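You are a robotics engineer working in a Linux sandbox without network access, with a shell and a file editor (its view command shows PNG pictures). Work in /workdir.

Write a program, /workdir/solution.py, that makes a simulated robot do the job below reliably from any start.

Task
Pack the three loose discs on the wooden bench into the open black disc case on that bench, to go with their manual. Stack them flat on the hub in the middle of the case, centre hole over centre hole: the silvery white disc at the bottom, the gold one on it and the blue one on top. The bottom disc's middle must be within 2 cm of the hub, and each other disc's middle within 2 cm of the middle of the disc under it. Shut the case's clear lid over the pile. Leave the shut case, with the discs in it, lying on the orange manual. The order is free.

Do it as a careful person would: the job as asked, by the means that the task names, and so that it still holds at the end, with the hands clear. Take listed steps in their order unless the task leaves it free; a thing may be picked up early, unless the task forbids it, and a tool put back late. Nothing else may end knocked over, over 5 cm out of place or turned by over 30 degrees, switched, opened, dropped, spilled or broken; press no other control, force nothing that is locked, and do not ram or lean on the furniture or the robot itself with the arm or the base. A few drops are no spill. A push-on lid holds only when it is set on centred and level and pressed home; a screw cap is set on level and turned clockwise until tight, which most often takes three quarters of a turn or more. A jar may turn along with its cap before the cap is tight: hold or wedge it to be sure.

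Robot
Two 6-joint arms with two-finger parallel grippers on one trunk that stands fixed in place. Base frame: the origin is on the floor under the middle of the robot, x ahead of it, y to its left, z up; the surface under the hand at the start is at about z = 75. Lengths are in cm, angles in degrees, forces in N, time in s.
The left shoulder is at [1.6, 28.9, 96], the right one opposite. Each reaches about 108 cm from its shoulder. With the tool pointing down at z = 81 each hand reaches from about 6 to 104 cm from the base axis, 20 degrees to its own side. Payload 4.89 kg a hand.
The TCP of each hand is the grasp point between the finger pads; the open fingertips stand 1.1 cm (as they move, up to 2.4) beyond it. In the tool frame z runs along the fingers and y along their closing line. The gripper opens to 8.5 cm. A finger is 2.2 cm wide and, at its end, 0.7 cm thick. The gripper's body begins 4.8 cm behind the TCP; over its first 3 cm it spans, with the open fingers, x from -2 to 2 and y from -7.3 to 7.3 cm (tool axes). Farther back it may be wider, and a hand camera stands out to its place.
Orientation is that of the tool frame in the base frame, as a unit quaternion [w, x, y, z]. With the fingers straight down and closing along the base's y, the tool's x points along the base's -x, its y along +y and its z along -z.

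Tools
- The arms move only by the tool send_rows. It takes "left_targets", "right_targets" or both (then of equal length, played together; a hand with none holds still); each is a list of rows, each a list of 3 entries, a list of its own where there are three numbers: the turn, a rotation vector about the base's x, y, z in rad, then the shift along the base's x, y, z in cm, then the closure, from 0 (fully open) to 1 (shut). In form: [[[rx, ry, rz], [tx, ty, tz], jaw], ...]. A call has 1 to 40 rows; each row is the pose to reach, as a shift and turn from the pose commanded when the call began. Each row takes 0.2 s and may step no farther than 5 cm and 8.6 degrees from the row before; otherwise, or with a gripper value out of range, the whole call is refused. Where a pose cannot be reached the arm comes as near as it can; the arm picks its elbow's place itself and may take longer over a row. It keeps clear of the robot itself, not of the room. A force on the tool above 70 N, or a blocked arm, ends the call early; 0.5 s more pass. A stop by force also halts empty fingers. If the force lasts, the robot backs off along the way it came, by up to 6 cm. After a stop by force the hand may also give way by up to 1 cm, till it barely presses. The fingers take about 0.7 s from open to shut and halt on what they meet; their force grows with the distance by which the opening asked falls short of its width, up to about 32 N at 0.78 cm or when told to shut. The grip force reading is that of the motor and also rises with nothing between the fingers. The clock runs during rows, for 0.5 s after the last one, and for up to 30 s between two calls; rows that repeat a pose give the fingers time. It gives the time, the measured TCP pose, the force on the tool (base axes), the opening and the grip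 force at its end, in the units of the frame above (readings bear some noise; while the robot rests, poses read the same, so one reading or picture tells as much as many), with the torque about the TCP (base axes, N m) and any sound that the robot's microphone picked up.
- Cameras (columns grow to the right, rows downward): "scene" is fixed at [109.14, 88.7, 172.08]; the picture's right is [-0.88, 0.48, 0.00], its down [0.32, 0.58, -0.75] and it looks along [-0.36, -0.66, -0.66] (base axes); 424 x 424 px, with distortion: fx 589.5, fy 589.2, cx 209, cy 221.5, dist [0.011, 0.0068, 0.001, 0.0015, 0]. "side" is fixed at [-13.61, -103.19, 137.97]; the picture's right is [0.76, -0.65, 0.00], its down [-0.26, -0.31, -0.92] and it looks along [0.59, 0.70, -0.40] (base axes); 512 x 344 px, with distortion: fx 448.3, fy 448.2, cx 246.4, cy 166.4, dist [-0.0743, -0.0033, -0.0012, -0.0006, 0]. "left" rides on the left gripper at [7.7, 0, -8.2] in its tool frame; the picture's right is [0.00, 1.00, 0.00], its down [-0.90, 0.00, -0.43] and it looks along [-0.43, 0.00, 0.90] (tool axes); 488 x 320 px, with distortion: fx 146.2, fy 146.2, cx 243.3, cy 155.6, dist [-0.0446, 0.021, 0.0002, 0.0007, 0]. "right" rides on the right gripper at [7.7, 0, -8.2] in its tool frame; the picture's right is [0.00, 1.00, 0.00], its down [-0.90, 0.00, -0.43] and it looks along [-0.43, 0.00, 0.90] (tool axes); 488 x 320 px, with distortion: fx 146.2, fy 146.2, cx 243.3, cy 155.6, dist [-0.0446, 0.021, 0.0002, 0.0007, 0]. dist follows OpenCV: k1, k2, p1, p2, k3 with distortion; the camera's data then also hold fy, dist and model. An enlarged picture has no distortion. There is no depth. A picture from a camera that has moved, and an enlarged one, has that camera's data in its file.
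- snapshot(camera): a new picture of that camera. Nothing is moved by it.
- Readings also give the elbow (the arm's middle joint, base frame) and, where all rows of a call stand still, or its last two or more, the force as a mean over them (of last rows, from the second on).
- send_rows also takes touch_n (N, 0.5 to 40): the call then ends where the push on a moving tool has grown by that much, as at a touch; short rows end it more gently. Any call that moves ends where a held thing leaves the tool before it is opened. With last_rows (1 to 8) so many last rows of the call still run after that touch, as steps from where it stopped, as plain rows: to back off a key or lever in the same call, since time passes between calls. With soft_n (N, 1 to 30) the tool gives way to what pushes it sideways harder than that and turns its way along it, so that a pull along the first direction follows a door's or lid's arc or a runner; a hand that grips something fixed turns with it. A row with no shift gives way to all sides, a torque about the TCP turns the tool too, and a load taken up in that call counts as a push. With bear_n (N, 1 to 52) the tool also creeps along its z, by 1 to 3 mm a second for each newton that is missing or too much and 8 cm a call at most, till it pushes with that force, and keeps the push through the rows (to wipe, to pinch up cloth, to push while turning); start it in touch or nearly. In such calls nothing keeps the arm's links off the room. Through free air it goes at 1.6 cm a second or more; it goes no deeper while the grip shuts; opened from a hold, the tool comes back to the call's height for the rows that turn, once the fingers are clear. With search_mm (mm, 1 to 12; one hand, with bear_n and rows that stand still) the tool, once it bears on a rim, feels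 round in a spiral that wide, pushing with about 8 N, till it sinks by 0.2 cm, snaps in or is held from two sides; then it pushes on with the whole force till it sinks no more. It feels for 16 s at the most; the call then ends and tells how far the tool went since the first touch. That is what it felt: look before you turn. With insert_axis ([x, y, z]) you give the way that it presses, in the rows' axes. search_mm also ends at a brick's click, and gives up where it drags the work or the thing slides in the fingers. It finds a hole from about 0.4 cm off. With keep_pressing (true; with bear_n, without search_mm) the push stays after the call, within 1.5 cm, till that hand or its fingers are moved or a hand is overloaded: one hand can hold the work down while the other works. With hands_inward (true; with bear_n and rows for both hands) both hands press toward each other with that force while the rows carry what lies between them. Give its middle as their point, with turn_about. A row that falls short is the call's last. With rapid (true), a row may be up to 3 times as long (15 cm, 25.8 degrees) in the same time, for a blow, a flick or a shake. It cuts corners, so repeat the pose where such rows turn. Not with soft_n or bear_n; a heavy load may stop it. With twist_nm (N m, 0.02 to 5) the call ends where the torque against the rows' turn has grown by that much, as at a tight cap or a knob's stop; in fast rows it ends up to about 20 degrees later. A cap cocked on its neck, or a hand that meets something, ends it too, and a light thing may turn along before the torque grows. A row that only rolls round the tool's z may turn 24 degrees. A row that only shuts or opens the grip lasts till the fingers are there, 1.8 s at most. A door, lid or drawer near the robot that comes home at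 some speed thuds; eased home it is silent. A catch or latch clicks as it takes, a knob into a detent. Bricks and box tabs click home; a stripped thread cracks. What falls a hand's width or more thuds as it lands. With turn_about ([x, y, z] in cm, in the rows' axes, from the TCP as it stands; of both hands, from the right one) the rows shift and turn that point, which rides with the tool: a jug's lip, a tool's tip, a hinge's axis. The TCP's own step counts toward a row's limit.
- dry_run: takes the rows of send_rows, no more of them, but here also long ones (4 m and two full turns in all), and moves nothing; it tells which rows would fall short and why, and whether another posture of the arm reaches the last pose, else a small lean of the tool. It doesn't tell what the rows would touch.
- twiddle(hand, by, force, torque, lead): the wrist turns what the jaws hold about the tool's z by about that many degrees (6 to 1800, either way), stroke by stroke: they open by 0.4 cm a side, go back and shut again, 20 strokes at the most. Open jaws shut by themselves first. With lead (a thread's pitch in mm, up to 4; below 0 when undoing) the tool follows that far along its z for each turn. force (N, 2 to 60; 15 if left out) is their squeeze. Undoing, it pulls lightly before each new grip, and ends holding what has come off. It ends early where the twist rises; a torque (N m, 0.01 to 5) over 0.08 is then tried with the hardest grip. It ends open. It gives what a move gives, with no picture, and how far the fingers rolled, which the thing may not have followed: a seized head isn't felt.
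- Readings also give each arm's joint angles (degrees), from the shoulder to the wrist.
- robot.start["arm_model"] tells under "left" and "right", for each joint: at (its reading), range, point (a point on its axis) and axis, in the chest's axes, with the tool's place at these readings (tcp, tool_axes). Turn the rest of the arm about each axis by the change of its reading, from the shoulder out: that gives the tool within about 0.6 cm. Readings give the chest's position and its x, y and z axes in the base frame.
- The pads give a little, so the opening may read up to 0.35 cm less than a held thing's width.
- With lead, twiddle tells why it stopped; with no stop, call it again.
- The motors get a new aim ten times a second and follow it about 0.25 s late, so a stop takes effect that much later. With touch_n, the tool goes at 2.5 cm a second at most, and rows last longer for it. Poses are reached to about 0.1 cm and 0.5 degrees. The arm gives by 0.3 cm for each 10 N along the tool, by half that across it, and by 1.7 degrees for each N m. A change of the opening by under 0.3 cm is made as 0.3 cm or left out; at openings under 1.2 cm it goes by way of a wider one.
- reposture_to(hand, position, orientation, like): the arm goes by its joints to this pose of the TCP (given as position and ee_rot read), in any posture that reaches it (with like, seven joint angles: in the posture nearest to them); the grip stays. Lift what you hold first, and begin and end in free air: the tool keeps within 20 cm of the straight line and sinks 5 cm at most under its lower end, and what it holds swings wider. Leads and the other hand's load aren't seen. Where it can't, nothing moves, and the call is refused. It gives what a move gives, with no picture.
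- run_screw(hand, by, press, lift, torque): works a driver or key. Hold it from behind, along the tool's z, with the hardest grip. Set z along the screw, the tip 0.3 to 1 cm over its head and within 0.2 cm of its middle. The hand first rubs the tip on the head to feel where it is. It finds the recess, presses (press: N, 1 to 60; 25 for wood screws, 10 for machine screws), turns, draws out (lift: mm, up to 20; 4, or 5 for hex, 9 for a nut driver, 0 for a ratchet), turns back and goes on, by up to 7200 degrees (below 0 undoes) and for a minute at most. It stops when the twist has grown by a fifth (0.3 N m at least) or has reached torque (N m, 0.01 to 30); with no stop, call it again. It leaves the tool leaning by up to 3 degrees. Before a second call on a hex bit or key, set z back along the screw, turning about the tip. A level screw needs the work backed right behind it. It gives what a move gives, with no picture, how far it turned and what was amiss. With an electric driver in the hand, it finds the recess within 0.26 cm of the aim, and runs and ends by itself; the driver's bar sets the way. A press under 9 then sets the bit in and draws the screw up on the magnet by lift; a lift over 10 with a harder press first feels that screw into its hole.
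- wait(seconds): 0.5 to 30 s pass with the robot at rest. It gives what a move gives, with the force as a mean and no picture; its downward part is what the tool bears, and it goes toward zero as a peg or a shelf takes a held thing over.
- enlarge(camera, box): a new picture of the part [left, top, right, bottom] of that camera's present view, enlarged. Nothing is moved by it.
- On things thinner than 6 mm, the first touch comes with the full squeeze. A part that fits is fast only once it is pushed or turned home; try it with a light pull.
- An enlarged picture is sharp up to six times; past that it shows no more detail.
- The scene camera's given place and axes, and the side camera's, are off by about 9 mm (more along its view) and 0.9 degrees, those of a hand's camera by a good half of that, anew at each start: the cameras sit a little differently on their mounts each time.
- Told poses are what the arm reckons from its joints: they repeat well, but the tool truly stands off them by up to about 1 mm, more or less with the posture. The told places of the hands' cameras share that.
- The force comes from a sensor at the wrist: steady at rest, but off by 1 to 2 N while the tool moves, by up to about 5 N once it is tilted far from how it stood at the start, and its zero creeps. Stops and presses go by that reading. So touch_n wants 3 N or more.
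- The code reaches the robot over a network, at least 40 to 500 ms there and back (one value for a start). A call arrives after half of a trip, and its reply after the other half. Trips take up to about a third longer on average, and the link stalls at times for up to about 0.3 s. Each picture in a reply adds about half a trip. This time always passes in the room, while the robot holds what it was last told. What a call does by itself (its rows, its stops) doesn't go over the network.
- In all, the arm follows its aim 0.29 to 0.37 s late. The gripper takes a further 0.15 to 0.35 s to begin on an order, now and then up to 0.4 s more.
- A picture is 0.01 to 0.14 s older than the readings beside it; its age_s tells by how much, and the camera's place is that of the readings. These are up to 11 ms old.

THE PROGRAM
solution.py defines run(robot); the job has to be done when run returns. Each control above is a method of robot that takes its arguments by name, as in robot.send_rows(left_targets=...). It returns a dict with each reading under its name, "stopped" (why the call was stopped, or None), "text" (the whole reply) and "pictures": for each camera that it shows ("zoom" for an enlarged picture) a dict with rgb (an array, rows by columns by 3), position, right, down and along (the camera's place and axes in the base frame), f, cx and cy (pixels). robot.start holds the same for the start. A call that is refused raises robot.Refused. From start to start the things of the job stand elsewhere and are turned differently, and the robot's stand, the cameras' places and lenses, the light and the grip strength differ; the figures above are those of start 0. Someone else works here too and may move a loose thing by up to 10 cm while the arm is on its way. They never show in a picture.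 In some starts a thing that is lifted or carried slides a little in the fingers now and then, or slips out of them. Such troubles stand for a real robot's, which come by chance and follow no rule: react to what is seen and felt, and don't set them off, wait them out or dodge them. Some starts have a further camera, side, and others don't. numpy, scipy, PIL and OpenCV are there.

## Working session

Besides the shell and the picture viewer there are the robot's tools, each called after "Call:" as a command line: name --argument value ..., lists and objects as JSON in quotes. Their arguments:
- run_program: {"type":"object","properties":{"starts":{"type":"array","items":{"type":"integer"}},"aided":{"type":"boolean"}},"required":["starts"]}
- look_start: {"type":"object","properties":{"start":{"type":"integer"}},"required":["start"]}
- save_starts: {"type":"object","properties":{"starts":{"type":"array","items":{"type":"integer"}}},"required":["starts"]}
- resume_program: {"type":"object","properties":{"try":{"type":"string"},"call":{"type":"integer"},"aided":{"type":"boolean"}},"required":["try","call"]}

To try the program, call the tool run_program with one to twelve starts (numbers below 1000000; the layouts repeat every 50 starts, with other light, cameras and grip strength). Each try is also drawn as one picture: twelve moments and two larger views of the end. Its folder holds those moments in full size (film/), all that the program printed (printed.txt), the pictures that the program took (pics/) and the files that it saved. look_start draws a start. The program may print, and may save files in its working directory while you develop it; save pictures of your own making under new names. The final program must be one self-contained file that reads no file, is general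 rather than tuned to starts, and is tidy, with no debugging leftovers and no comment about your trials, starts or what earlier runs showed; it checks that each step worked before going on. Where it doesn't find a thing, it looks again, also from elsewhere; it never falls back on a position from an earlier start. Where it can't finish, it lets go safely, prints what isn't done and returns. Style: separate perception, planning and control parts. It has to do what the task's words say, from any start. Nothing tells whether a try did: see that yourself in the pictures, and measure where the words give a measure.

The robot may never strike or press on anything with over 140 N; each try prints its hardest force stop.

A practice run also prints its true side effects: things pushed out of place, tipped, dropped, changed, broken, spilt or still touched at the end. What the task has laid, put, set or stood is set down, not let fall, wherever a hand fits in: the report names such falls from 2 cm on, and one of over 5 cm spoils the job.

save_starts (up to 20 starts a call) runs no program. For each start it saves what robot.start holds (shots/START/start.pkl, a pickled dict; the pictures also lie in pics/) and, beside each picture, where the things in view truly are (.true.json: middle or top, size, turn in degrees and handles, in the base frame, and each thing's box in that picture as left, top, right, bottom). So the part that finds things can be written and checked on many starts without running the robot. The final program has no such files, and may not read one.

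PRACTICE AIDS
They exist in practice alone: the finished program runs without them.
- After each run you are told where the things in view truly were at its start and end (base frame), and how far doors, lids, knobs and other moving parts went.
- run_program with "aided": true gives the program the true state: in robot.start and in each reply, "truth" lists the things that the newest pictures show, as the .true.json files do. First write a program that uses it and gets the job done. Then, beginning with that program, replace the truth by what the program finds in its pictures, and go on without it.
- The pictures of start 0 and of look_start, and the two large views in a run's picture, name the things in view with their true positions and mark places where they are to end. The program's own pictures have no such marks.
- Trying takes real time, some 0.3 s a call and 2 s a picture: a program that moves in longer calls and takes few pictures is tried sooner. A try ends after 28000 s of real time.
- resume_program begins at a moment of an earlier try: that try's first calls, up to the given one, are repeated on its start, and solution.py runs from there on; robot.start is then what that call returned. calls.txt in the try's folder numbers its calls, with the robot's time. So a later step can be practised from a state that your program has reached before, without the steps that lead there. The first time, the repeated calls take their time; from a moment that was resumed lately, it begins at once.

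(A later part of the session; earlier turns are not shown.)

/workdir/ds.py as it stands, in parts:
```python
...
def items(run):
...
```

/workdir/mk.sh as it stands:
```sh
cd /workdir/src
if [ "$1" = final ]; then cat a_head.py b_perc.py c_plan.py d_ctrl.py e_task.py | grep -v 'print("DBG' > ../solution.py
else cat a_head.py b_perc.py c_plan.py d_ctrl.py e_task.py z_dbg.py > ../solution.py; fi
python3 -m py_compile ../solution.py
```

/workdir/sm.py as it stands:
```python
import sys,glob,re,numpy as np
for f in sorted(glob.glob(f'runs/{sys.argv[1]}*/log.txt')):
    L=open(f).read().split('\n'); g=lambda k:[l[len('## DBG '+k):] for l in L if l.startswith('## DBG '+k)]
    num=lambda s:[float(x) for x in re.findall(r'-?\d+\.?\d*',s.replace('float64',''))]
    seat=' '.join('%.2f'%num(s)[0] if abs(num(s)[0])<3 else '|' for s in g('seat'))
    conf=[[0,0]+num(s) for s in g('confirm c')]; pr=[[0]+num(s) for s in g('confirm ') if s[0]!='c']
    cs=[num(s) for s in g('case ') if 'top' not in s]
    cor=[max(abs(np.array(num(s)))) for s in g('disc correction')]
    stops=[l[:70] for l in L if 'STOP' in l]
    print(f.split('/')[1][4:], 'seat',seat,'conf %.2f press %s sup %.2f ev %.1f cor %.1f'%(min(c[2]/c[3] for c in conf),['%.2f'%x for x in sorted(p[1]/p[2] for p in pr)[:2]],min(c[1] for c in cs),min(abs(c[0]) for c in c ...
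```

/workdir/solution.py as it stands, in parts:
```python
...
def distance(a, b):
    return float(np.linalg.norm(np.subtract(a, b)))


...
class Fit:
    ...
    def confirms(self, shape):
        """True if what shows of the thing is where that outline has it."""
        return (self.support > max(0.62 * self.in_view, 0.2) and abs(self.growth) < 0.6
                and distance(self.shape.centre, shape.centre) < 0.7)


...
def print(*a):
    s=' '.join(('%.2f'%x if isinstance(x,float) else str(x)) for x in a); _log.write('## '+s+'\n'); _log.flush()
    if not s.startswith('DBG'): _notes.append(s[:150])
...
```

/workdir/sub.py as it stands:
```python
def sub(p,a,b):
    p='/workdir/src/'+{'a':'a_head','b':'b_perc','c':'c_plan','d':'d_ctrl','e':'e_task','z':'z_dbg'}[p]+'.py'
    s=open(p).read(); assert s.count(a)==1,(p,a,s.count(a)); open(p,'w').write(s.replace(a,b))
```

Call:
run_program --starts '[136,137,138,139,100,123,124,125]' --aided true

```text
start 136: the program ran to its end; ended at 568 s after 268 calls; force stops 0; side effects: none; picture: runs/023_start136/film.png
truly, at the start (base frame, cm): blank silver disc middle [71.3, -3.9, 75.1], turned -56.0 degrees; silver disc case top [66.9, -28.2, 75.4], turned -164.0 degrees; blank gold disc middle [73.8, 14.2, 75.1], turned 0.0 degrees; library disc middle [74.5, 33.2, 75.1], turned -172.0 degrees; silver disc case lid middle [74.5, -26.7, 82.6], turned to 100.0 degrees (shut 0.0, open 120.0); silver disc case middle [67.4, -28.1, 75.4], turned -169.0 degrees; manual middle [60.7, -50.0, 75.8], turned -90.0 degrees; tape volume knob middle [83.5, 13.3, 77.9], turned to 135.0 degrees (shut 0.0, open 270.0); tape stop key middle [86.3, 14.3, 80.2], slid to -0.0 (shut 0.0, open 0.4);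 tape play key middle [86.3, 18.5, 80.2], slid to -0.0 (shut 0.0, open 0.4); tape rewind key middle [86.3, 22.7, 80.2], slid to -0.0 (shut 0.0, open 0.4); low d piano key middle [88.2, 1.1, 78.0], turned to -0.0 degrees (shut 0.0, open 4.0); low c piano key middle [88.8, 3.4, 78.0], turned to -0.0 degrees (shut 0.0, open 4.0); low e piano key middle [88.8, -1.3, 78.0], turned to -0.0 degrees (shut 0.0, open 4.0); low f piano key middle [88.8, -3.2, 78.0], turned to -0.0 degrees (shut 0.0, open 4.0); low c sharp piano key middle [91.6, 2.2, 78.6], turned to -0.0 degrees (shut 0.0, open 4.0)
truly, at the end (base frame, cm): blank silver disc middle [60.1, -50.1, 77.1], turned -56.0 degrees; silver disc case top [60.1, -50.1, 77.0], turned -175.0 degrees; blank gold disc middle [60.1, -50.1, 77.2], turned 14.0 degrees; library disc middle [60.2, -50.2, 77.3], turned -174.0 degrees; silver disc case lid middle [59.8, -50.1, 77.5], turned to -0.0 degrees (shut 0.0, open 120.0); silver disc case middle [60.6, -50.1, 77.0], turned 180.0 degrees; manual middle [60.7, -50.0, 75.8], turned -90.0 degrees; rechargeable battery middle [86.0, -37.5, 75.7], turned -85.0 degrees; battery charger middle [89.7, -46.0, 76.4], turned -90.0 degrees; tape volume knob middle [83.5, 13.3, 77.9], turned to 135.0 degrees (shut 0.0, open 270.0); trinket dish middle [90.0, -57.0, 76.2], turned -90.0 degrees; rechargeable battery middle [90.0, -37.5, 75.7], turned -97.0 degrees; tape stop key middle [86.3, 14.3, 80.2], slid to -0.0 (shut 0.0, open 0.4); tape play key middle [86.3, 18.5, 80.2], slid to -0.0 (shut 0.0, open 0.4); metronome arm middle [99.0, -57.5, 88.5], turned to 0.0 degrees (shut 0.0, open 35.0); tape rewind key middle [86.3, 22.7, 80.2], slid to -0.0 (shut 0.0, open 0.4)
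truly, parts that move: silver disc case lid turns from 0 (shut) to 120 (open) degrees: 100 at the start, -0 to 100.4 on the way, -0 at the end; tape volume knob turns from 0 (shut) to 270 (open) degrees: 135 at the start, 135 to 135 on the way, 135 at the end; tape stop key slides from 0 (shut) to 4 (open) mm: -0 at the start, -0 to -0 on the way, -0 at the end; tape play key slides from 0 (shut) to 4 (open) mm: -0 at the start, -0 to -0 on the way, -0 at the end; tape rewind key slides from 0 (shut) to 4 (open) mm: -0 at the start, -0 to -0 on the way, -0 at the end; low d piano key turns from 0 (shut) to 4 (open) degrees: -0 at the start, -0 to -0 on the way, -0 at the end; low c piano key turns from 0 (shut) to 4 (open) degrees: -0 at the start, -0 to -0 on the way, -0 at the end; low e piano key turns from 0 (shut) to 4 (open) degrees: -0 at the start, -0 to -0 on the way, -0 at the end
Setback: the silver disc seems to have moved | The discs are in the shut case, which lies on the manual. real 498

start 137: the program ran to its end; ended at 398 s after 215 calls; force stops 0; side effects: none; picture: runs/023_start137/film.png
truly, at the start (base frame, cm): blank silver disc middle [67.9, 8.4, 75.1], turned 93.0 degrees; silver disc case top [70.9, -15.9, 75.4], turned -97.0 degrees; blank gold disc middle [61.7, 23.2, 75.1], turned -92.0 degrees; library disc middle [62.6, 51.2, 75.1], turned 57.0 degrees; silver disc case lid middle [72.4, -8.4, 82.6], turned to 100.0 degrees (shut 0.0, open 120.0); silver disc case middle [71.0, -15.4, 75.4], turned -102.0 degrees; manual middle [60.7, -45.0, 75.8], turned -90.0 degrees; tape play key middle [86.3, 23.5, 80.2], slid to -0.0 (shut 0.0, open 0.4); tape stop key middle [86.3, 19.3, 80.2], slid to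 -0.0 (shut 0.0, open 0.4); tape rewind key middle [86.3, 27.7, 80.2], slid to -0.0 (shut 0.0, open 0.4); tape volume knob middle [83.5, 18.3, 77.9], turned to 135.0 degrees (shut 0.0, open 270.0); rechargeable battery middle [86.0, -32.5, 75.7], turned -85.0 degrees; main fader middle [86.7, 37.8, 80.2], slid to 0.0 (shut 0.0, open 6.0); battery charger middle [89.7, -41.0, 76.4], turned -90.0 degrees; tape player lid middle [93.8, 23.5, 80.1], turned to -0.0 degrees (shut 0.0, open 90.0); rechargeable battery middle [90.0, -32.5, 75.7], turned -97.0 degrees
truly, at the end (base frame, cm): blank silver disc middle [60.0, -44.9, 77.1], turned 91.0 degrees; silver disc case top [60.0, -44.9, 77.0], turned -175.0 degrees; blank gold disc middle [60.0, -44.9, 77.2], turned -99.0 degrees; library disc middle [60.2, -44.9, 77.3], turned 52.0 degrees; silver disc case lid middle [59.8, -44.9, 77.5], turned to -0.0 degrees (shut 0.0, open 120.0); silver disc case middle [60.5, -44.9, 77.0], turned 180.0 degrees; manual middle [60.7, -45.0, 75.8], turned -90.0 degrees; rechargeable battery middle [86.0, -32.5, 75.7], turned -85.0 degrees; battery charger middle [89.7, -41.0, 76.4], turned -90.0 degrees; tape volume knob middle [83.5, 18.3, 77.9], turned to 135.0 degrees (shut 0.0, open 270.0); trinket dish middle [90.0, -52.0, 76.2], turned -90.0 degrees; rechargeable battery middle [90.0, -32.5, 75.7], turned -97.0 degrees; tape stop key middle [86.3, 19.3, 80.2], slid to -0.0 (shut 0.0, open 0.4); metronome arm middle [99.0, -52.5, 88.5], turned to 0.0 degrees (shut 0.0, open 35.0); tape play key middle [86.3, 23.5, 80.2], slid to -0.0 (shut 0.0, open 0.4); top c piano key middle [89.2, -22.3, 78.0], turned to -0.0 degrees (shut 0.0, open 4.0)
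truly, parts that move: silver disc case lid turns from 0 (shut) to 120 (open) degrees: 100 at the start, -0 to 100.3 on the way, -0 at the end; tape play key slides from 0 (shut) to 4 (open) mm: -0 at the start, -0 to -0 on the way, -0 at the end; tape stop key slides from 0 (shut) to 4 (open) mm: -0 at the start, -0 to -0 on the way, -0 at the end; tape rewind key slides from 0 (shut) to 4 (open) mm: -0 at the start, -0 to -0 on the way, -0 at the end; tape volume knob turns from 0 (shut) to 270 (open) degrees: 135 at the start, 135 to 135 on the way, 135 at the end; main fader slides from 0 (shut) to 60 (open) mm: 0 at the start, 0 to 0 on the way, 0 at the end; tape player lid turns from 0 (shut) to 90 (open) degrees: -0 at the start, -0 to -0 on the way, -0 at the end; top c piano key turns from 0 (shut) to 4 (open) degrees: -0 at the start, -0 to -0 on the way, -0 at the end
The discs are in the shut case, which lies on the manual. real 378

start 138: the program ran to its end; ended at 418 s after 231 calls; force stops 0; side effects: none; picture: runs/023_start138/film.png
truly, at the start (base frame, cm): blank silver disc middle [62.7, 10.1, 75.1], turned -86.0 degrees; silver disc case top [64.0, -7.3, 75.4], turned 81.0 degrees; blank gold disc middle [62.5, 29.2, 75.1], turned 30.0 degrees; library disc middle [74.3, 51.1, 75.1], turned -97.0 degrees; silver disc case lid middle [62.1, -14.8, 82.6], turned to 100.0 degrees (shut 0.0, open 120.0); silver disc case middle [63.9, -7.8, 75.4], turned 76.0 degrees; manual middle [60.7, -45.0, 75.8], turned -90.0 degrees; tape volume knob middle [83.5, 18.3, 77.9], turned to 135.0 degrees (shut 0.0, open 270.0); tape stop key middle [86.3, 19.3, 80.2], slid to -0.0 (shut 0.0, open 0.4); tape play key middle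 [86.3, 23.5, 80.2], slid to -0.0 (shut 0.0, open 0.4); tape rewind key middle [86.3, 27.7, 80.2], slid to -0.0 (shut 0.0, open 0.4)
truly, at the end (base frame, cm): blank silver disc middle [60.2, -44.9, 77.1], turned -85.0 degrees; silver disc case top [60.2, -44.9, 77.0], turned -175.0 degrees; blank gold disc middle [60.2, -44.9, 77.2], turned 31.0 degrees; library disc middle [60.3, -45.0, 77.3], turned -95.0 degrees; silver disc case lid middle [60.0, -44.9, 77.5], turned to -0.0 degrees (shut 0.0, open 120.0); silver disc case middle [60.7, -44.9, 77.0], turned 180.0 degrees; manual middle [60.7, -45.0, 75.8], turned -90.0 degrees; rechargeable battery middle [86.0, -32.5, 75.7], turned -85.0 degrees; battery charger middle [89.7, -41.0, 76.4], turned -90.0 degrees; trinket dish middle [90.0, -52.0, 76.2], turned -90.0 degrees; tape volume knob middle [83.5, 18.3, 77.9], turned to 135.0 degrees (shut 0.0, open 270.0); rechargeable battery middle [90.0, -32.5, 75.7], turned -97.0 degrees; tape stop key middle [86.3, 19.3, 80.2], slid to -0.0 (shut 0.0, open 0.4); metronome arm middle [99.0, -52.5, 88.5], turned to 0.0 degrees (shut 0.0, open 35.0); tape play key middle [86.3, 23.5, 80.2], slid to -0.0 (shut 0.0, open 0.4); top c piano key middle [89.2, -22.3, 78.0], turned to -0.0 degrees (shut 0.0, open 4.0)
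truly, parts that move: silver disc case lid turns from 0 (shut) to 120 (open) degrees: 100 at the start, -0 to 100.3 on the way, -0 at the end; tape volume knob turns from 0 (shut) to 270 (open) degrees: 135 at the start, 135 to 135 on the way, 135 at the end; tape stop key slides from 0 (shut) to 4 (open) mm: -0 at the start, -0 to -0 on the way, -0 at the end; tape play key slides from 0 (shut) to 4 (open) mm: -0 at the start, -0 to -0 on the way, -0 at the end; tape rewind key slides from 0 (shut) to 4 (open) mm: -0 at the start, -0 to -0 on the way, -0 at the end; main fader slides from 0 (shut) to 60 (open) mm: 0 at the start, 0 to 0 on the way, 0 at the end; tape player lid turns from 0 (shut) to 90 (open) degrees: -0 at the start, -0 to -0 on the way, -0 at the end; tape fader slides from 0 (shut) to 60 (open) mm: 0 at the start, 0 to 0 on the way, 0 at the end
Setback: the silver disc seems to have moved | The discs are in the shut case, which lies on the manual. real 374

start 139: the program ran to its end; ended at 428 s after 244 calls; force stops 0; side effects: none; picture: runs/023_start139/film.png
truly, at the start (base frame, cm): blank silver disc middle [65.0, 12.0, 75.1], turned -90.0 degrees; silver disc case top [71.2, -5.0, 75.4], turned -25.0 degrees; blank gold disc middle [73.7, 26.9, 75.1], turned -16.0 degrees; library disc middle [69.1, 48.7, 75.1], turned -52.0 degrees; silver disc case lid middle [64.5, -1.2, 82.6], turned to 100.0 degrees (shut 0.0, open 120.0); silver disc case middle [70.8, -4.8, 75.4], turned -30.0 degrees; manual middle [60.7, -40.0, 75.8], turned -90.0 degrees; tape rewind key middle [86.3, 32.7, 80.2], slid to -0.0 (shut 0.0, open 0.4); main fader middle [86.7, 42.8, 80.2], slid to 0.0 (shut 0.0, open 6.0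); tape play key middle [86.3, 28.5, 80.2], slid to -0.0 (shut 0.0, open 0.4); tape fader middle [86.7, 48.0, 80.2], slid to 0.0 (shut 0.0, open 6.0); tape stop key middle [86.3, 24.3, 80.2], slid to -0.0 (shut 0.0, open 0.4); tape volume knob middle [83.5, 23.3, 77.9], turned to 135.0 degrees (shut 0.0, open 270.0); aux fader middle [86.7, 52.6, 80.2], slid to 0.0 (shut 0.0, open 6.0); mic fader middle [86.7, 57.2, 80.2], slid to 0.0 (shut 0.0, open 6.0); tape player lid middle [93.8, 28.5, 80.1], turned to -0.0 degrees (shut 0.0, open 90.0)
truly, at the end (base frame, cm): blank silver disc middle [60.2, -40.0, 77.1], turned -89.0 degrees; silver disc case top [60.2, -39.9, 77.0], turned -175.0 degrees; blank gold disc middle [60.2, -40.0, 77.2], turned -14.0 degrees; library disc middle [60.1, -39.9, 77.3], turned -54.0 degrees; silver disc case lid middle [59.9, -39.9, 77.5], turned to -0.0 degrees (shut 0.0, open 120.0); silver disc case middle [60.7, -39.9, 77.0], turned -180.0 degrees; manual middle [60.7, -40.0, 75.8], turned -90.0 degrees; front contact spring middle [88.9, -33.5, 77.3], slid to -0.0 (shut 0.0, open 0.4); rechargeable battery middle [86.0, -27.5, 75.7], turned -85.0 degrees; battery charger middle [89.8, -36.0, 76.4], turned -90.0 degrees; trinket dish middle [90.0, -47.0, 76.2], turned -90.0 degrees; rear contact spring middle [91.6, -33.5, 77.3], slid to -0.0 (shut 0.0, open 0.4); tape volume knob middle [83.5, 23.3, 77.9], turned to 135.0 degrees (shut 0.0, open 270.0); rechargeable battery middle [90.0, -27.5, 75.7], turned -97.0 degrees; tape stop key middle [86.3, 24.3, 80.2], slid to -0.0 (shut 0.0, open 0.4); low d piano key middle [88.2, 11.1, 78.0], turned to -0.0 degrees (shut 0.0, open 4.0)
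truly, parts that move: silver disc case lid turns from 0 (shut) to 120 (open) degrees: 100 at the start, -0 to 100.3 on the way, -0 at the end; tape rewind key slides from 0 (shut) to 4 (open) mm: -0 at the start, -0 to -0 on the way, -0 at the end; main fader slides from 0 (shut) to 60 (open) mm: 0 at the start, 0 to 0 on the way, 0 at the end; tape play key slides from 0 (shut) to 4 (open) mm: -0 at the start, -0 to -0 on the way, -0 at the end; tape fader slides from 0 (shut) to 60 (open) mm: 0 at the start, 0 to 0 on the way, 0 at the end; tape stop key slides from 0 (shut) to 4 (open) mm: -0 at the start, -0 to -0 on the way, -0 at the end; tape volume knob turns from 0 (shut) to 270 (open) degrees: 135 at the start, 135 to 135 on the way, 135 at the end; aux fader slides from 0 (shut) to 60 (open) mm: 0 at the start, 0 to 0 on the way, 0 at the end
The discs are in the shut case, which lies on the manual. real 415

start 100: the program ran to its end; ended at 433 s after 226 calls; force stops 0; side effects: none; picture: runs/023_start100/film.png
truly, at the start (base frame, cm): blank silver disc middle [63.4, 2.6, 75.1], turned -3.0 degrees; silver disc case top [65.0, -20.9, 75.4], turned 109.0 degrees; blank gold disc middle [75.5, 21.0, 75.1], turned 2.0 degrees; library disc middle [69.8, 38.0, 75.1], turned -93.0 degrees; silver disc case lid middle [66.9, -28.4, 82.6], turned to 100.0 degrees (shut 0.0, open 120.0); silver disc case middle [65.1, -21.4, 75.4], turned 104.0 degrees; manual middle [60.7, -45.0, 75.8], turned -90.0 degrees; tape volume knob middle [83.5, 18.3, 77.9], turned to 135.0 degrees (shut 0.0, open 270.0); tape stop key middle [86.3, 19.3, 80.2], slid to -0.0 (shut 0.0, open 0.4); tape play key middle [86.3, 23.5, 80.2], slid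 to -0.0 (shut 0.0, open 0.4); tape rewind key middle [86.3, 27.7, 80.2], slid to -0.0 (shut 0.0, open 0.4); low c piano key middle [88.8, 8.4, 78.0], turned to -0.0 degrees (shut 0.0, open 4.0); main fader middle [86.7, 37.8, 80.2], slid to 0.0 (shut 0.0, open 6.0); low d piano key middle [88.2, 6.1, 78.0], turned to -0.0 degrees (shut 0.0, open 4.0); tape player lid middle [93.8, 23.5, 80.1], turned to -0.0 degrees (shut 0.0, open 90.0); rechargeable battery middle [86.0, -32.5, 75.7], turned -85.0 degrees
truly, at the end (base frame, cm): blank silver disc middle [60.0, -45.1, 77.1], turned 2.0 degrees; silver disc case top [60.0, -45.1, 77.0], turned -174.0 degrees; blank gold disc middle [60.0, -45.1, 77.2], turned 20.0 degrees; library disc middle [60.0, -45.1, 77.3], turned -94.0 degrees; silver disc case lid middle [59.7, -45.1, 77.5], turned to -0.0 degrees (shut 0.0, open 120.0); silver disc case middle [60.5, -45.1, 77.0], turned -179.0 degrees; manual middle [60.7, -45.0, 75.8], turned -90.0 degrees; front contact spring middle [88.9, -38.5, 77.3], slid to -0.0 (shut 0.0, open 0.4); rechargeable battery middle [86.0, -32.5, 75.7], turned -85.0 degrees; battery charger middle [89.8, -41.0, 76.4], turned -90.0 degrees; tape volume knob middle [83.5, 18.3, 77.9], turned to 135.0 degrees (shut 0.0, open 270.0); trinket dish middle [90.0, -52.0, 76.2], turned -90.0 degrees; rear contact spring middle [91.6, -38.5, 77.3], slid to -0.0 (shut 0.0, open 0.4); rechargeable battery middle [90.0, -32.5, 75.7], turned -97.0 degrees; tape stop key middle [86.3, 19.3, 80.2], slid to -0.0 (shut 0.0, open 0.4); metronome arm middle [99.0, -52.5, 88.5], turned to 0.0 degrees (shut 0.0, open 35.0)
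truly, parts that move: silver disc case lid turns from 0 (shut) to 120 (open) degrees: 100 at the start, -0 to 100.3 on the way, -0 at the end; tape volume knob turns from 0 (shut) to 270 (open) degrees: 135 at the start, 135 to 135 on the way, 135 at the end; tape stop key slides from 0 (shut) to 4 (open) mm: -0 at the start, -0 to -0 on the way, -0 at the end; tape play key slides from 0 (shut) to 4 (open) mm: -0 at the start, -0 to -0 on the way, -0 at the end; tape rewind key slides from 0 (shut) to 4 (open) mm: -0 at the start, -0 to -0 on the way, -0 at the end; low c piano key turns from 0 (shut) to 4 (open) degrees: -0 at the start, -0 to -0 on the way, -0 at the end; main fader slides from 0 (shut) to 60 (open) mm: 0 at the start, 0 to 0 on the way, 0 at the end; low d piano key turns from 0 (shut) to 4 (open) degrees: -0 at the start, -0 to -0 on the way, -0 at the end
The discs are in the shut case, which lies on the manual. real 404

start 123: the program ran to its end; ended at 438 s after 222 calls; force stops 0; side effects: none; picture: runs/023_start123/film.png
truly, at the start (base frame, cm): blank silver disc middle [66.8, 11.6, 75.1], turned -85.0 degrees; silver disc case top [70.8, -4.7, 75.4], turned 89.0 degrees; blank gold disc middle [75.0, 32.9, 75.1], turned -121.0 degrees; library disc middle [69.0, 55.0, 75.1], turned 149.0 degrees; silver disc case lid middle [70.0, -12.4, 82.6], turned to 100.0 degrees (shut 0.0, open 120.0); silver disc case middle [70.7, -5.2, 75.4], turned 84.0 degrees; manual middle [65.7, -40.0, 75.8], turned -90.0 degrees; rechargeable battery middle [91.0, -27.5, 75.7], turned -85.0 degrees; top c piano key middle [94.2, -17.3, 78.0], turned to -0.0 degrees (shut 0.0, open 4.0); high b piano key middle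 [93.8, -15.2, 78.0], turned to -0.0 degrees (shut 0.0, open 4.0); high a piano key middle [93.2, -12.9, 78.0], turned to -0.0 degrees (shut 0.0, open 4.0)
truly, at the end (base frame, cm): blank silver disc middle [65.3, -40.1, 77.1], turned -84.0 degrees; silver disc case top [65.2, -40.1, 77.0], turned -175.0 degrees; blank gold disc middle [65.2, -40.1, 77.2], turned -116.0 degrees; library disc middle [65.4, -40.1, 77.3], turned 150.0 degrees; silver disc case lid middle [65.0, -40.1, 77.5], turned to -0.0 degrees (shut 0.0, open 120.0); silver disc case middle [65.7, -40.1, 77.0], turned 180.0 degrees; manual middle [65.7, -40.0, 75.8], turned -90.0 degrees; rechargeable battery middle [91.0, -27.5, 75.7], turned -85.0 degrees; battery charger middle [94.7, -36.0, 76.4], turned -90.0 degrees; trinket dish middle [95.0, -47.0, 76.2], turned -90.0 degrees; tape volume knob middle [88.5, 23.3, 77.9], turned to 135.0 degrees (shut 0.0, open 270.0); rechargeable battery middle [95.0, -27.5, 75.7], turned -97.0 degrees; metronome arm middle [104.0, -47.5, 88.5], turned to 0.0 degrees (shut 0.0, open 35.0); tape stop key middle [91.3, 24.3, 80.2], slid to -0.0 (shut 0.0, open 0.4); low d piano key middle [93.2, 11.1, 78.0], turned to -0.0 degrees (shut 0.0, open 4.0); top c piano key middle [94.2, -17.3, 78.0], turned to -0.0 degrees (shut 0.0, open 4.0)
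truly, parts that move: silver disc case lid turns from 0 (shut) to 120 (open) degrees: 100 at the start, -0 to 100.3 on the way, -0 at the end; top c piano key turns from 0 (shut) to 4 (open) degrees: -0 at the start, -0 to -0 on the way, -0 at the end; high b piano key turns from 0 (shut) to 4 (open) degrees: -0 at the start, -0 to -0 on the way, -0 at the end; high a piano key turns from 0 (shut) to 4 (open) degrees: -0 at the start, -0 to -0 on the way, -0 at the end; tape stop key slides from 0 (shut) to 4 (open) mm: -0 at the start, -0 to -0 on the way, -0 at the end; tape play key slides from 0 (shut) to 4 (open) mm: -0 at the start, -0 to -0 on the way, -0 at the end; tape volume knob turns from 0 (shut) to 270 (open) degrees: 135 at the start, 135 to 135 on the way, 135 at the end; tape rewind key slides from 0 (shut) to 4 (open) mm: -0 at the start, -0 to -0 on the way, -0 at the end
The discs are in the shut case, which lies on the manual. real 382

start 124: the program ran to its end; ended at 425 s after 236 calls; force stops 0; side effects: none; picture: runs/023_start124/film.png
truly, at the start (base frame, cm): blank silver disc middle [62.6, 5.3, 75.1], turned -97.0 degrees; silver disc case top [61.7, -12.5, 75.4], turned 44.0 degrees; blank gold disc middle [60.2, 25.1, 75.1], turned 175.0 degrees; library disc middle [65.0, 50.5, 75.1], turned 9.0 degrees; silver disc case lid middle [55.7, -17.3, 82.6], turned to 100.0 degrees (shut 0.0, open 120.0); silver disc case middle [61.3, -12.8, 75.4], turned 39.0 degrees; manual middle [55.7, -40.0, 75.8], turned -90.0 degrees; tape volume knob middle [78.5, 23.3, 77.9], turned to 135.0 degrees (shut 0.0, open 270.0); tape stop key middle [81.3, 24.3, 80.2], slid to -0.0 (shut 0.0, open 0.4); tape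 play key middle [81.3, 28.5, 80.2], slid to -0.0 (shut 0.0, open 0.4); tape rewind key middle [81.3, 32.7, 80.2], slid to -0.0 (shut 0.0, open 0.4); low c piano key middle [83.8, 13.4, 78.0], turned to -0.0 degrees (shut 0.0, open 4.0); low d piano key middle [83.2, 11.1, 78.0], turned to -0.0 degrees (shut 0.0, open 4.0); main fader middle [81.7, 42.8, 80.2], slid to 0.0 (shut 0.0, open 6.0); high a piano key middle [83.2, -12.9, 78.0], turned to -0.0 degrees (shut 0.0, open 4.0); high b piano key middle [83.8, -15.2, 78.0], turned to -0.0 degrees (shut 0.0, open 4.0)
truly, at the end (base frame, cm): blank silver disc middle [55.2, -40.1, 77.1], turned -95.0 degrees; silver disc case top [55.2, -40.0, 77.0], turned -175.0 degrees; blank gold disc middle [55.2, -40.0, 77.2], turned 178.0 degrees; library disc middle [55.3, -40.1, 77.3], turned 9.0 degrees; silver disc case lid middle [55.0, -40.0, 77.5], turned to -0.0 degrees (shut 0.0, open 120.0); silver disc case middle [55.7, -40.0, 77.0], turned -180.0 degrees; manual middle [55.7, -40.0, 75.8], turned -90.0 degrees; front contact spring middle [83.9, -33.5, 77.3], slid to -0.0 (shut 0.0, open 0.4); rechargeable battery middle [81.0, -27.5, 75.7], turned -85.0 degrees; battery charger middle [84.8, -36.0, 76.4], turned -90.0 degrees; trinket dish middle [85.0, -47.0, 76.2], turned -90.0 degrees; rear contact spring middle [86.6, -33.5, 77.3], slid to -0.0 (shut 0.0, open 0.4); tape volume knob middle [78.5, 23.3, 77.9], turned to 135.0 degrees (shut 0.0, open 270.0); rechargeable battery middle [85.0, -27.5, 75.7], turned -97.0 degrees; metronome arm middle [94.0, -47.5, 88.5], turned to 0.0 degrees (shut 0.0, open 35.0); tape stop key middle [81.3, 24.3, 80.2], slid to -0.0 (shut 0.0, open 0.4)
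truly, parts that move: silver disc case lid turns from 0 (shut) to 120 (open) degrees: 100 at the start, -0 to 100.3 on the way, -0 at the end; tape volume knob turns from 0 (shut) to 270 (open) degrees: 135 at the start, 135 to 135 on the way, 135 at the end; tape stop key slides from 0 (shut) to 4 (open) mm: -0 at the start, -0 to -0 on the way, -0 at the end; tape play key slides from 0 (shut) to 4 (open) mm: -0 at the start, -0 to -0 on the way, -0 at the end; tape rewind key slides from 0 (shut) to 4 (open) mm: -0 at the start, -0 to -0 on the way, -0 at the end; low c piano key turns from 0 (shut) to 4 (open) degrees: -0 at the start, -0 to -0 on the way, -0 at the end; low d piano key turns from 0 (shut) to 4 (open) degrees: -0 at the start, -0 to -0 on the way, -0 at the end; main fader slides from 0 (shut) to 60 (open) mm: 0 at the start, 0 to 0 on the way, 0 at the end
The discs are in the shut case, which lies on the manual. real 392

start 125: the program ran to its end; ended at 442 s after 250 calls; force stops 0; side effects: none; picture: runs/023_start125/film.png
truly, at the start (base frame, cm): blank silver disc middle [71.9, 2.5, 75.1], turned 19.0 degrees; silver disc case top [69.6, -17.3, 75.4], turned -107.0 degrees; blank gold disc middle [66.5, 21.1, 75.1], turned 14.0 degrees; library disc middle [68.1, 41.1, 75.1], turned -34.0 degrees; silver disc case lid middle [72.5, -10.1, 82.6], turned to 100.0 degrees (shut 0.0, open 120.0); silver disc case middle [69.8, -16.8, 75.4], turned -112.0 degrees; manual middle [60.7, -45.0, 75.8], turned -90.0 degrees; tape stop key middle [86.3, 19.3, 80.2], slid to -0.0 (shut 0.0, open 0.4); tape play key middle [86.3, 23.5, 80.2], slid to -0.0 (shut 0.0, open 0.4); tape rewind key middle [86.3,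 27.7, 80.2], slid to -0.0 (shut 0.0, open 0.4); low c piano key middle [88.8, 8.4, 78.0], turned to -0.0 degrees (shut 0.0, open 4.0); low d piano key middle [88.2, 6.1, 78.0], turned to -0.0 degrees (shut 0.0, open 4.0); main fader middle [86.7, 37.8, 80.2], slid to 0.0 (shut 0.0, open 6.0); tape player lid middle [93.8, 23.5, 80.1], turned to -0.0 degrees (shut 0.0, open 90.0); low e piano key middle [88.8, 3.7, 78.0], turned to -0.0 degrees (shut 0.0, open 4.0); low c sharp piano key middle [91.6, 7.2, 78.6], turned to -0.0 degrees (shut 0.0, open 4.0)
truly, at the end (base frame, cm): blank silver disc middle [60.1, -45.0, 77.1], turned 16.0 degrees; silver disc case top [60.1, -45.1, 77.0], turned -175.0 degrees; blank gold disc middle [60.1, -45.0, 77.2], turned 11.0 degrees; library disc middle [60.3, -45.1, 77.3], turned -39.0 degrees; silver disc case lid middle [59.9, -45.1, 77.5], turned to -0.0 degrees (shut 0.0, open 120.0); silver disc case middle [60.6, -45.1, 77.0], turned 180.0 degrees; manual middle [60.7, -45.0, 75.8], turned -90.0 degrees; rechargeable battery middle [86.0, -32.5, 75.7], turned -85.0 degrees; battery charger middle [89.7, -41.0, 76.4], turned -90.0 degrees; tape volume knob middle [83.5, 18.3, 77.9], turned to 135.0 degrees (shut 0.0, open 270.0); trinket dish middle [90.0, -52.0, 76.2], turned -90.0 degrees; rechargeable battery middle [90.0, -32.5, 75.7], turned -97.0 degrees; tape stop key middle [86.3, 19.3, 80.2], slid to -0.0 (shut 0.0, open 0.4); metronome arm middle [99.0, -52.5, 88.5], turned to 0.0 degrees (shut 0.0, open 35.0); tape play key middle [86.3, 23.5, 80.2], slid to -0.0 (shut 0.0, open 0.4); top c piano key middle [89.2, -22.3, 78.0], turned to -0.0 degrees (shut 0.0, open 4.0)
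truly, parts that move: silver disc case lid turns from 0 (shut) to 120 (open) degrees: 100 at the start, -0 to 100.5 on the way, -0 at the end; tape stop key slides from 0 (shut) to 4 (open) mm: -0 at the start, -0 to -0 on the way, -0 at the end; tape play key slides from 0 (shut) to 4 (open) mm: -0 at the start, -0 to -0 on the way, -0 at the end; tape rewind key slides from 0 (shut) to 4 (open) mm: -0 at the start, -0 to -0 on the way, -0 at the end; low c piano key turns from 0 (shut) to 4 (open) degrees: -0 at the start, -0 to -0 on the way, -0 at the end; low d piano key turns from 0 (shut) to 4 (open) degrees: -0 at the start, -0 to -0 on the way, -0 at the end; main fader slides from 0 (shut) to 60 (open) mm: 0 at the start, 0 to 0 on the way, 0 at the end; tape player lid turns from 0 (shut) to 90 (open) degrees: -0 at the start, -0 to -0 on the way, -0 at the end
Setback: the blue disc seems to have moved | The discs are in the shut case, which lies on the manual. real 399
```

```bash
cd /workdir; python3 sm.py 023 | cut -c1-330; for s in 136 138 125; do grep -B8 "seems to" runs/023_start$s/log.txt | grep -E '<[SGBC] |DBG conf' | cut -c1-200; done
```

```text
start100 seat | -0.05 | -0.02 | -0.01 conf 0.68 press ['0.95', '0.95'] sup 0.67 ev 2.1 cor 0.9 lid [' -0.03 True'] over [[-0.0, -0.1, 0.0, 0.1, 0.7]] [] []
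start123 seat | -0.00 | -0.06 | 0.02 conf 0.83 press ['0.92', '0.92'] sup 0.76 ev 2.0 cor 0.1 lid [' -0.02 True'] over [[0.0, -0.0, 0.0, 0.0, 0.7]] [] []
start124 seat | -0.06 | -0.11 | 0.01 conf 0.81 press ['0.92', '0.95'] sup 0.74 ev 3.1 cor 0.1 lid [' -0.03 True'] over [[0.1, -0.0, -0.1, -0.1, 0.7]] [] []
start125 seat | -0.05 | -0.03 | -0.15 0.01 conf 0.79 press ['0.48', '0.95'] sup 0.75 ev 2.5 cor 0.1 lid [' -0.01 True'] over [[0.0, -0.0, 0.0, -0.0, 0.7]] [] []
start136 seat | -0.01 | -0.36 -0.06 | -0.43 0.01 conf 0.75 press ['0.51', '0.92'] sup 0.73 ev 2.1 cor 0.8 lid [' 0.01 True'] over [[0.1, -0.1, 0.2, -0.1, 0.6]] [] []
start137 seat | -0.01 | -0.01 | 0.04 conf 0.80 press ['0.98', '0.98'] sup 0.71 ev 3.2 cor 0.1 lid [' -0.04 True'] over [[0.0, 0.0, 0.0, -0.1, 0.8]] [] []
start138 seat | 0.00 | -0.00 | 0.01 conf 0.80 press ['0.45', '0.83'] sup 0.76 ev 2.8 cor 0.0 lid [' -0.05 True'] over [[-0.1, 0.0, -0.1, -0.1, 0.7]] [] []
start139 seat | -0.01 | -0.01 | -0.13 conf 0.80 press ['0.84', '0.92'] sup 0.66 ev 3.3 cor 0.1 lid [' -0.06 True'] over [[-0.1, 0.1, -0.1, -0.1, 0.8]] [] []
30 send pack/slide_to_station/slide_towards/slide_disc/press_disc/touch/sink t63 l n7 p[71.66,-4.23,78.61] F[0.3,0.0,1.0] w3.39 <S ([66.4,-7.4,75.1],-54.0,0)>
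## DBG confirm s 0.21 0.41 0.11 0.56
49 send pack/bring_to_edge/slide_towards/slide_disc/press_disc/touch/sink t95 l n7 p[62.86,10.18,78.46] F[0.1,-0.4,0.6] w3.43 <S ([65.6,2.7,75.1],-86.0,0)>
## DBG confirm s 0.22 0.49 -0.40 0.96
139 send pack/bring_to_edge/slide_towards/slide_disc/press_disc/touch/sink t243 l n7 p[68.79,41.57,78.54] F[-0.9,-0.2,0.6] w3.44 <B ([69.1,32.1,75.1],-36.0,0)>
## DBG confirm b 0.23 0.48 0.01 0.37
```

```bash
cd /workdir; bash mk.sh final; awk 'length>100{print FILENAME": "FNR": "length}' solution.py; wc -l solution.py; python3 -m pyflakes solution.py 2>&1 | head; python3 - <<'E'
import re,ast
s=open('/workdir/solution.py').read()
t=ast.parse(s)
names=set()
for n in ast.walk(t):
    if isinstance(n,(ast.FunctionDef,ast.ClassDef)): names.add(n.name)
    if isinstance(n,ast.Name) and isinstance(n.ctx,ast.Store): names.add(n.id)
    if isinstance(n,ast.Attribute) and isinstance(n.ctx,ast.Store): names.add(n.attr)
    if isinstance(n,ast.arg): names.add(n.arg)
for n in sorted(names):
    if len(re.findall(r'\b'+n+r'\b',s))<2: print('once',n)
for f in ast.walk(t):
    if isinstance(f,ast.FunctionDef):
        st={n.id for n in ast.walk(f) if isinstance(n,ast.Name) and isinstance(n.ctx,ast.Store)}|{a.arg for a in f.args.args}
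        ld={n.id for n in ast.walk(f) if isinstance(n,ast.Name) and isinstance(n.ctx,ast.Load)}
        u=st-ld-{'_','self'}
        if u: print(f.name,u)
E
```

```text
1385 solution.py
python3.13: No module named pyflakes
```

```bash
cd /workdir; python3 - <<'E'
import glob,re,numpy as np
np.set_printoptions(precision=2,suppress=True,linewidth=200)
D={}
for f in sorted(glob.glob('runs/01[5679]*/log.txt')+glob.glob('runs/02*/log.txt')):
    if '017_start19' in f: continue
    L=open(f).read().split('\n')
    for i,l in enumerate(L):
        if l.startswith('## DBG confirm'):
            p=l.split(); k='case' if p[3]=='c' else 'disc'
            if len(p)<8: continue
            s,v,g,d=map(float,p[4:8])
            bad='seems' in L[i+1]
            D.setdefault((k,bad),[]).append((s/v,v,abs(g),d))
for k,A in D.items():
    A=np.array(A); print(k,len(A))
    print(A if k[1] else np.percentile(A,[0,0.5,2,10,50,90,98,99.5,100],axis=0).T)
E
```

```text
('disc', False) 295
[[  0.83   0.87   0.92   0.92   1.   182.93 225.29 248.64 255.33]
 [  0.3    0.3    0.34   0.38   0.43   0.51   0.62   0.7    0.71]
 [  0.01   0.02   0.03   0.04   0.08   0.54   0.73   0.86   1.  ]
 [ -0.27  -0.23  -0.22  -0.16   0.07   0.16   0.27   0.31   0.5 ]]
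('case', False) 179
[[0.63 0.64 0.69 0.79 0.92 1.   1.   1.   1.  ]
 [0.38 0.38 0.39 0.4  0.52 0.72 0.76 0.91 1.  ]
 [0.   0.   0.01 0.03 0.1  0.21 0.24 0.26 0.26]
 [0.02 0.02 0.02 0.03 0.09 0.16 0.2  0.23 0.24]]
('case', True) 2
[[0.36 0.56 0.23 0.77]
 [0.47 0.55 0.23 0.64]]
('disc', True) 3
[[0.48 0.48 0.01 0.37]
 [0.51 0.41 0.11 0.56]
 [0.45 0.49 0.4  0.96]]
```

```bash
cd /workdir; python3 - <<'E'
from sub import sub
sub('b','''max(0.62 * self.in_view, 0.2) and abs(self.growth) < 0.6
                and distance(self.shape.centre, shape.centre) < 0.7)''','''max(0.62 * self.in_view, 0.2) and abs(self.growth) < 0.4
                and distance(self.shape.centre, shape.centre) < 0.4)''')
E
bash mk.sh final; sed -n '/^# -* the job/,$p' solution.py | sed -n '1,125p'
```

```text
# ------------------------------------------------------------ the job

ROUNDS = 70                    # of looking and acting, for the whole job
SETBACKS = 8                   # in a row, before the job is given up
DISC_JAW, CASE_JAW = 0.75, 0.65         # openings of the level hand round each
DISC_LIFT, CASE_LIFT = 1.5, MANUAL_HEIGHT + 0.7
WAITING_Y = {"left": 10.0, "right": -16.5}      # of a level hand, beside the case
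LID_PAUSES = (90.5, 86.0, 82.0)         # heights for a look on the way down beside the lid
LAY_SHORT = 3.9                # a disc is laid this far before the hub, clear of the fingers
LAY_PROUD = 3.3                # the case is laid this far out over the manual's front
SEAT_AHEAD = HUB_AHEAD - 0.08           # where a disc lies that touches the spine
SEATED = (0.15, 0.1)           # so near to that, lengthwise and across, it is inside the walls
CREEP = 1.12                   # the fingers go this much farther than the disc under them


class Job:
    """What is known of the bench, and the steps; each one looks before it acts."""

    def __init__(self, robot):
        self.robot = robot
        readings = dict(robot.start)
        self.left, self.right = Hand(robot, "left", readings), Hand(robot, "right", readings)
        self.edge = self.case = self.manual = None
        self.case_view = None          # the latest close-up of the case
        self.doubted = None            # where a thing last seemed to have moved from
        self.loose = {}
        self.packed = []
        self.surveyed = self.lid_shut = self.lid_caught = self.shelved = False

    def do(self):
        """Repeats whichever step is due, till the job is done or seems hopeless."""
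        setbacks = 0
        for _ in range(ROUNDS):
            try:
                self.next_step()
                setbacks = 0
            except (Setback, self.robot.Refused) as setback:
                print(f"Setback: {setback}")
                setbacks += 1
                self.clear_hands()
            if self.shelved or setbacks == SETBACKS:
                break
        self.clear_hands()

    def next_step(self):
        if not self.surveyed:
            return self.survey()
        if self.lid_shut:
            return self.shelve()
        self.review_case()
        self.check_pile()
        if len(self.packed) < len(DISCS):
            return self.pack(DISCS[len(self.packed)])
        return self.shut_lid()

    def undone(self):
        parts = [f"the {name} disc isn't packed" for name in DISCS if name not in self.packed]
        if not self.lid_caught:
            parts.append("the lid hasn't caught" if self.lid_shut else "the lid isn't shut")
        if not self.shelved:
            parts.append("the case isn't laid on the manual")
        return parts

    # The arms' places.

    def other(self, hand):
        return self.right if hand is self.left else self.left

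    def clear_hands(self):
        """Sets down what is held and takes both hands off the things."""
        for hand in (self.left, self.right):
            for action in (self.set_down, self.withdraw):
                try:
                    action(hand)
                except (Setback, self.robot.Refused) as setback:
                    print(f"While clearing the hands: {setback}")

    def set_down(self, hand):
        if hand.is_level and hand.holds():
            try:
                hand.put_back()
            except Setback:
                if hand.holds():
                    hand.descend_to_touch(max(hand.position[2] - BENCH_Z - 0.15, 0.01), 3.0)

    def withdraw(self, hand):
        """Empty fingers are drawn back shut, as a fallen thing may lie under them."""
        if not hand.is_level:
            hand.rise()
        elif hand.holds():
            hand.let_go(0.7)
        else:
            inside = (hand.fingertips() - self.waiting_place(hand))[0] / hand.level_axis[0]
            if inside + PINCH_RUN > 0.5:
                hand.draw_back(inside + PINCH_RUN)

    def waiting_place(self, hand):
        return np.array([self.edge - 1.8, WAITING_Y[hand.name], BENCH_Z + 0.6])

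    def park(self, hand):
        if hand.is_level:
            hand.stand_before(self.waiting_place(hand), hand.jaw)
        else:
            hand.fly(np.array([self.edge - 2, 45 * hand.side]), SURVEY_Z)

    def turn_down(self, hand):
        if hand.is_level:
            self.park(hand)
            if abs(self.other(hand).position[1]) < 40:
                self.park(self.other(hand))
            hand.shift(np.array([0, 0, 100 - hand.position[2]]), step=4.0)
            hand.reposture((55, 45 * hand.side, 100), pointing_down(), DOWN_POSTURE)

    def turn_level(self, hand):
        """Brings the hand in front of the bench's edge; the other one points down."""
        self.turn_down(self.other(hand))
        if not hand.is_level:
            self.park(self.other(hand))
            hand.fly(np.array([50.0, 25 * hand.side]), 108)
            hand.reposture((42, 15 * hand.side, 102), hand.level, LEVEL_POSTURE)
        if hand.position[2] > BENCH_Z + 5:
            hand.jaw = DISC_JAW
            place = self.waiting_place(hand) - (PINCH_RUN + TIP_BEYOND[SHUT]) * hand.level_axis
            hand.move((at_height(place[:2], hand.position[2]), hand.level), (place, hand.level))
        return hand
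```

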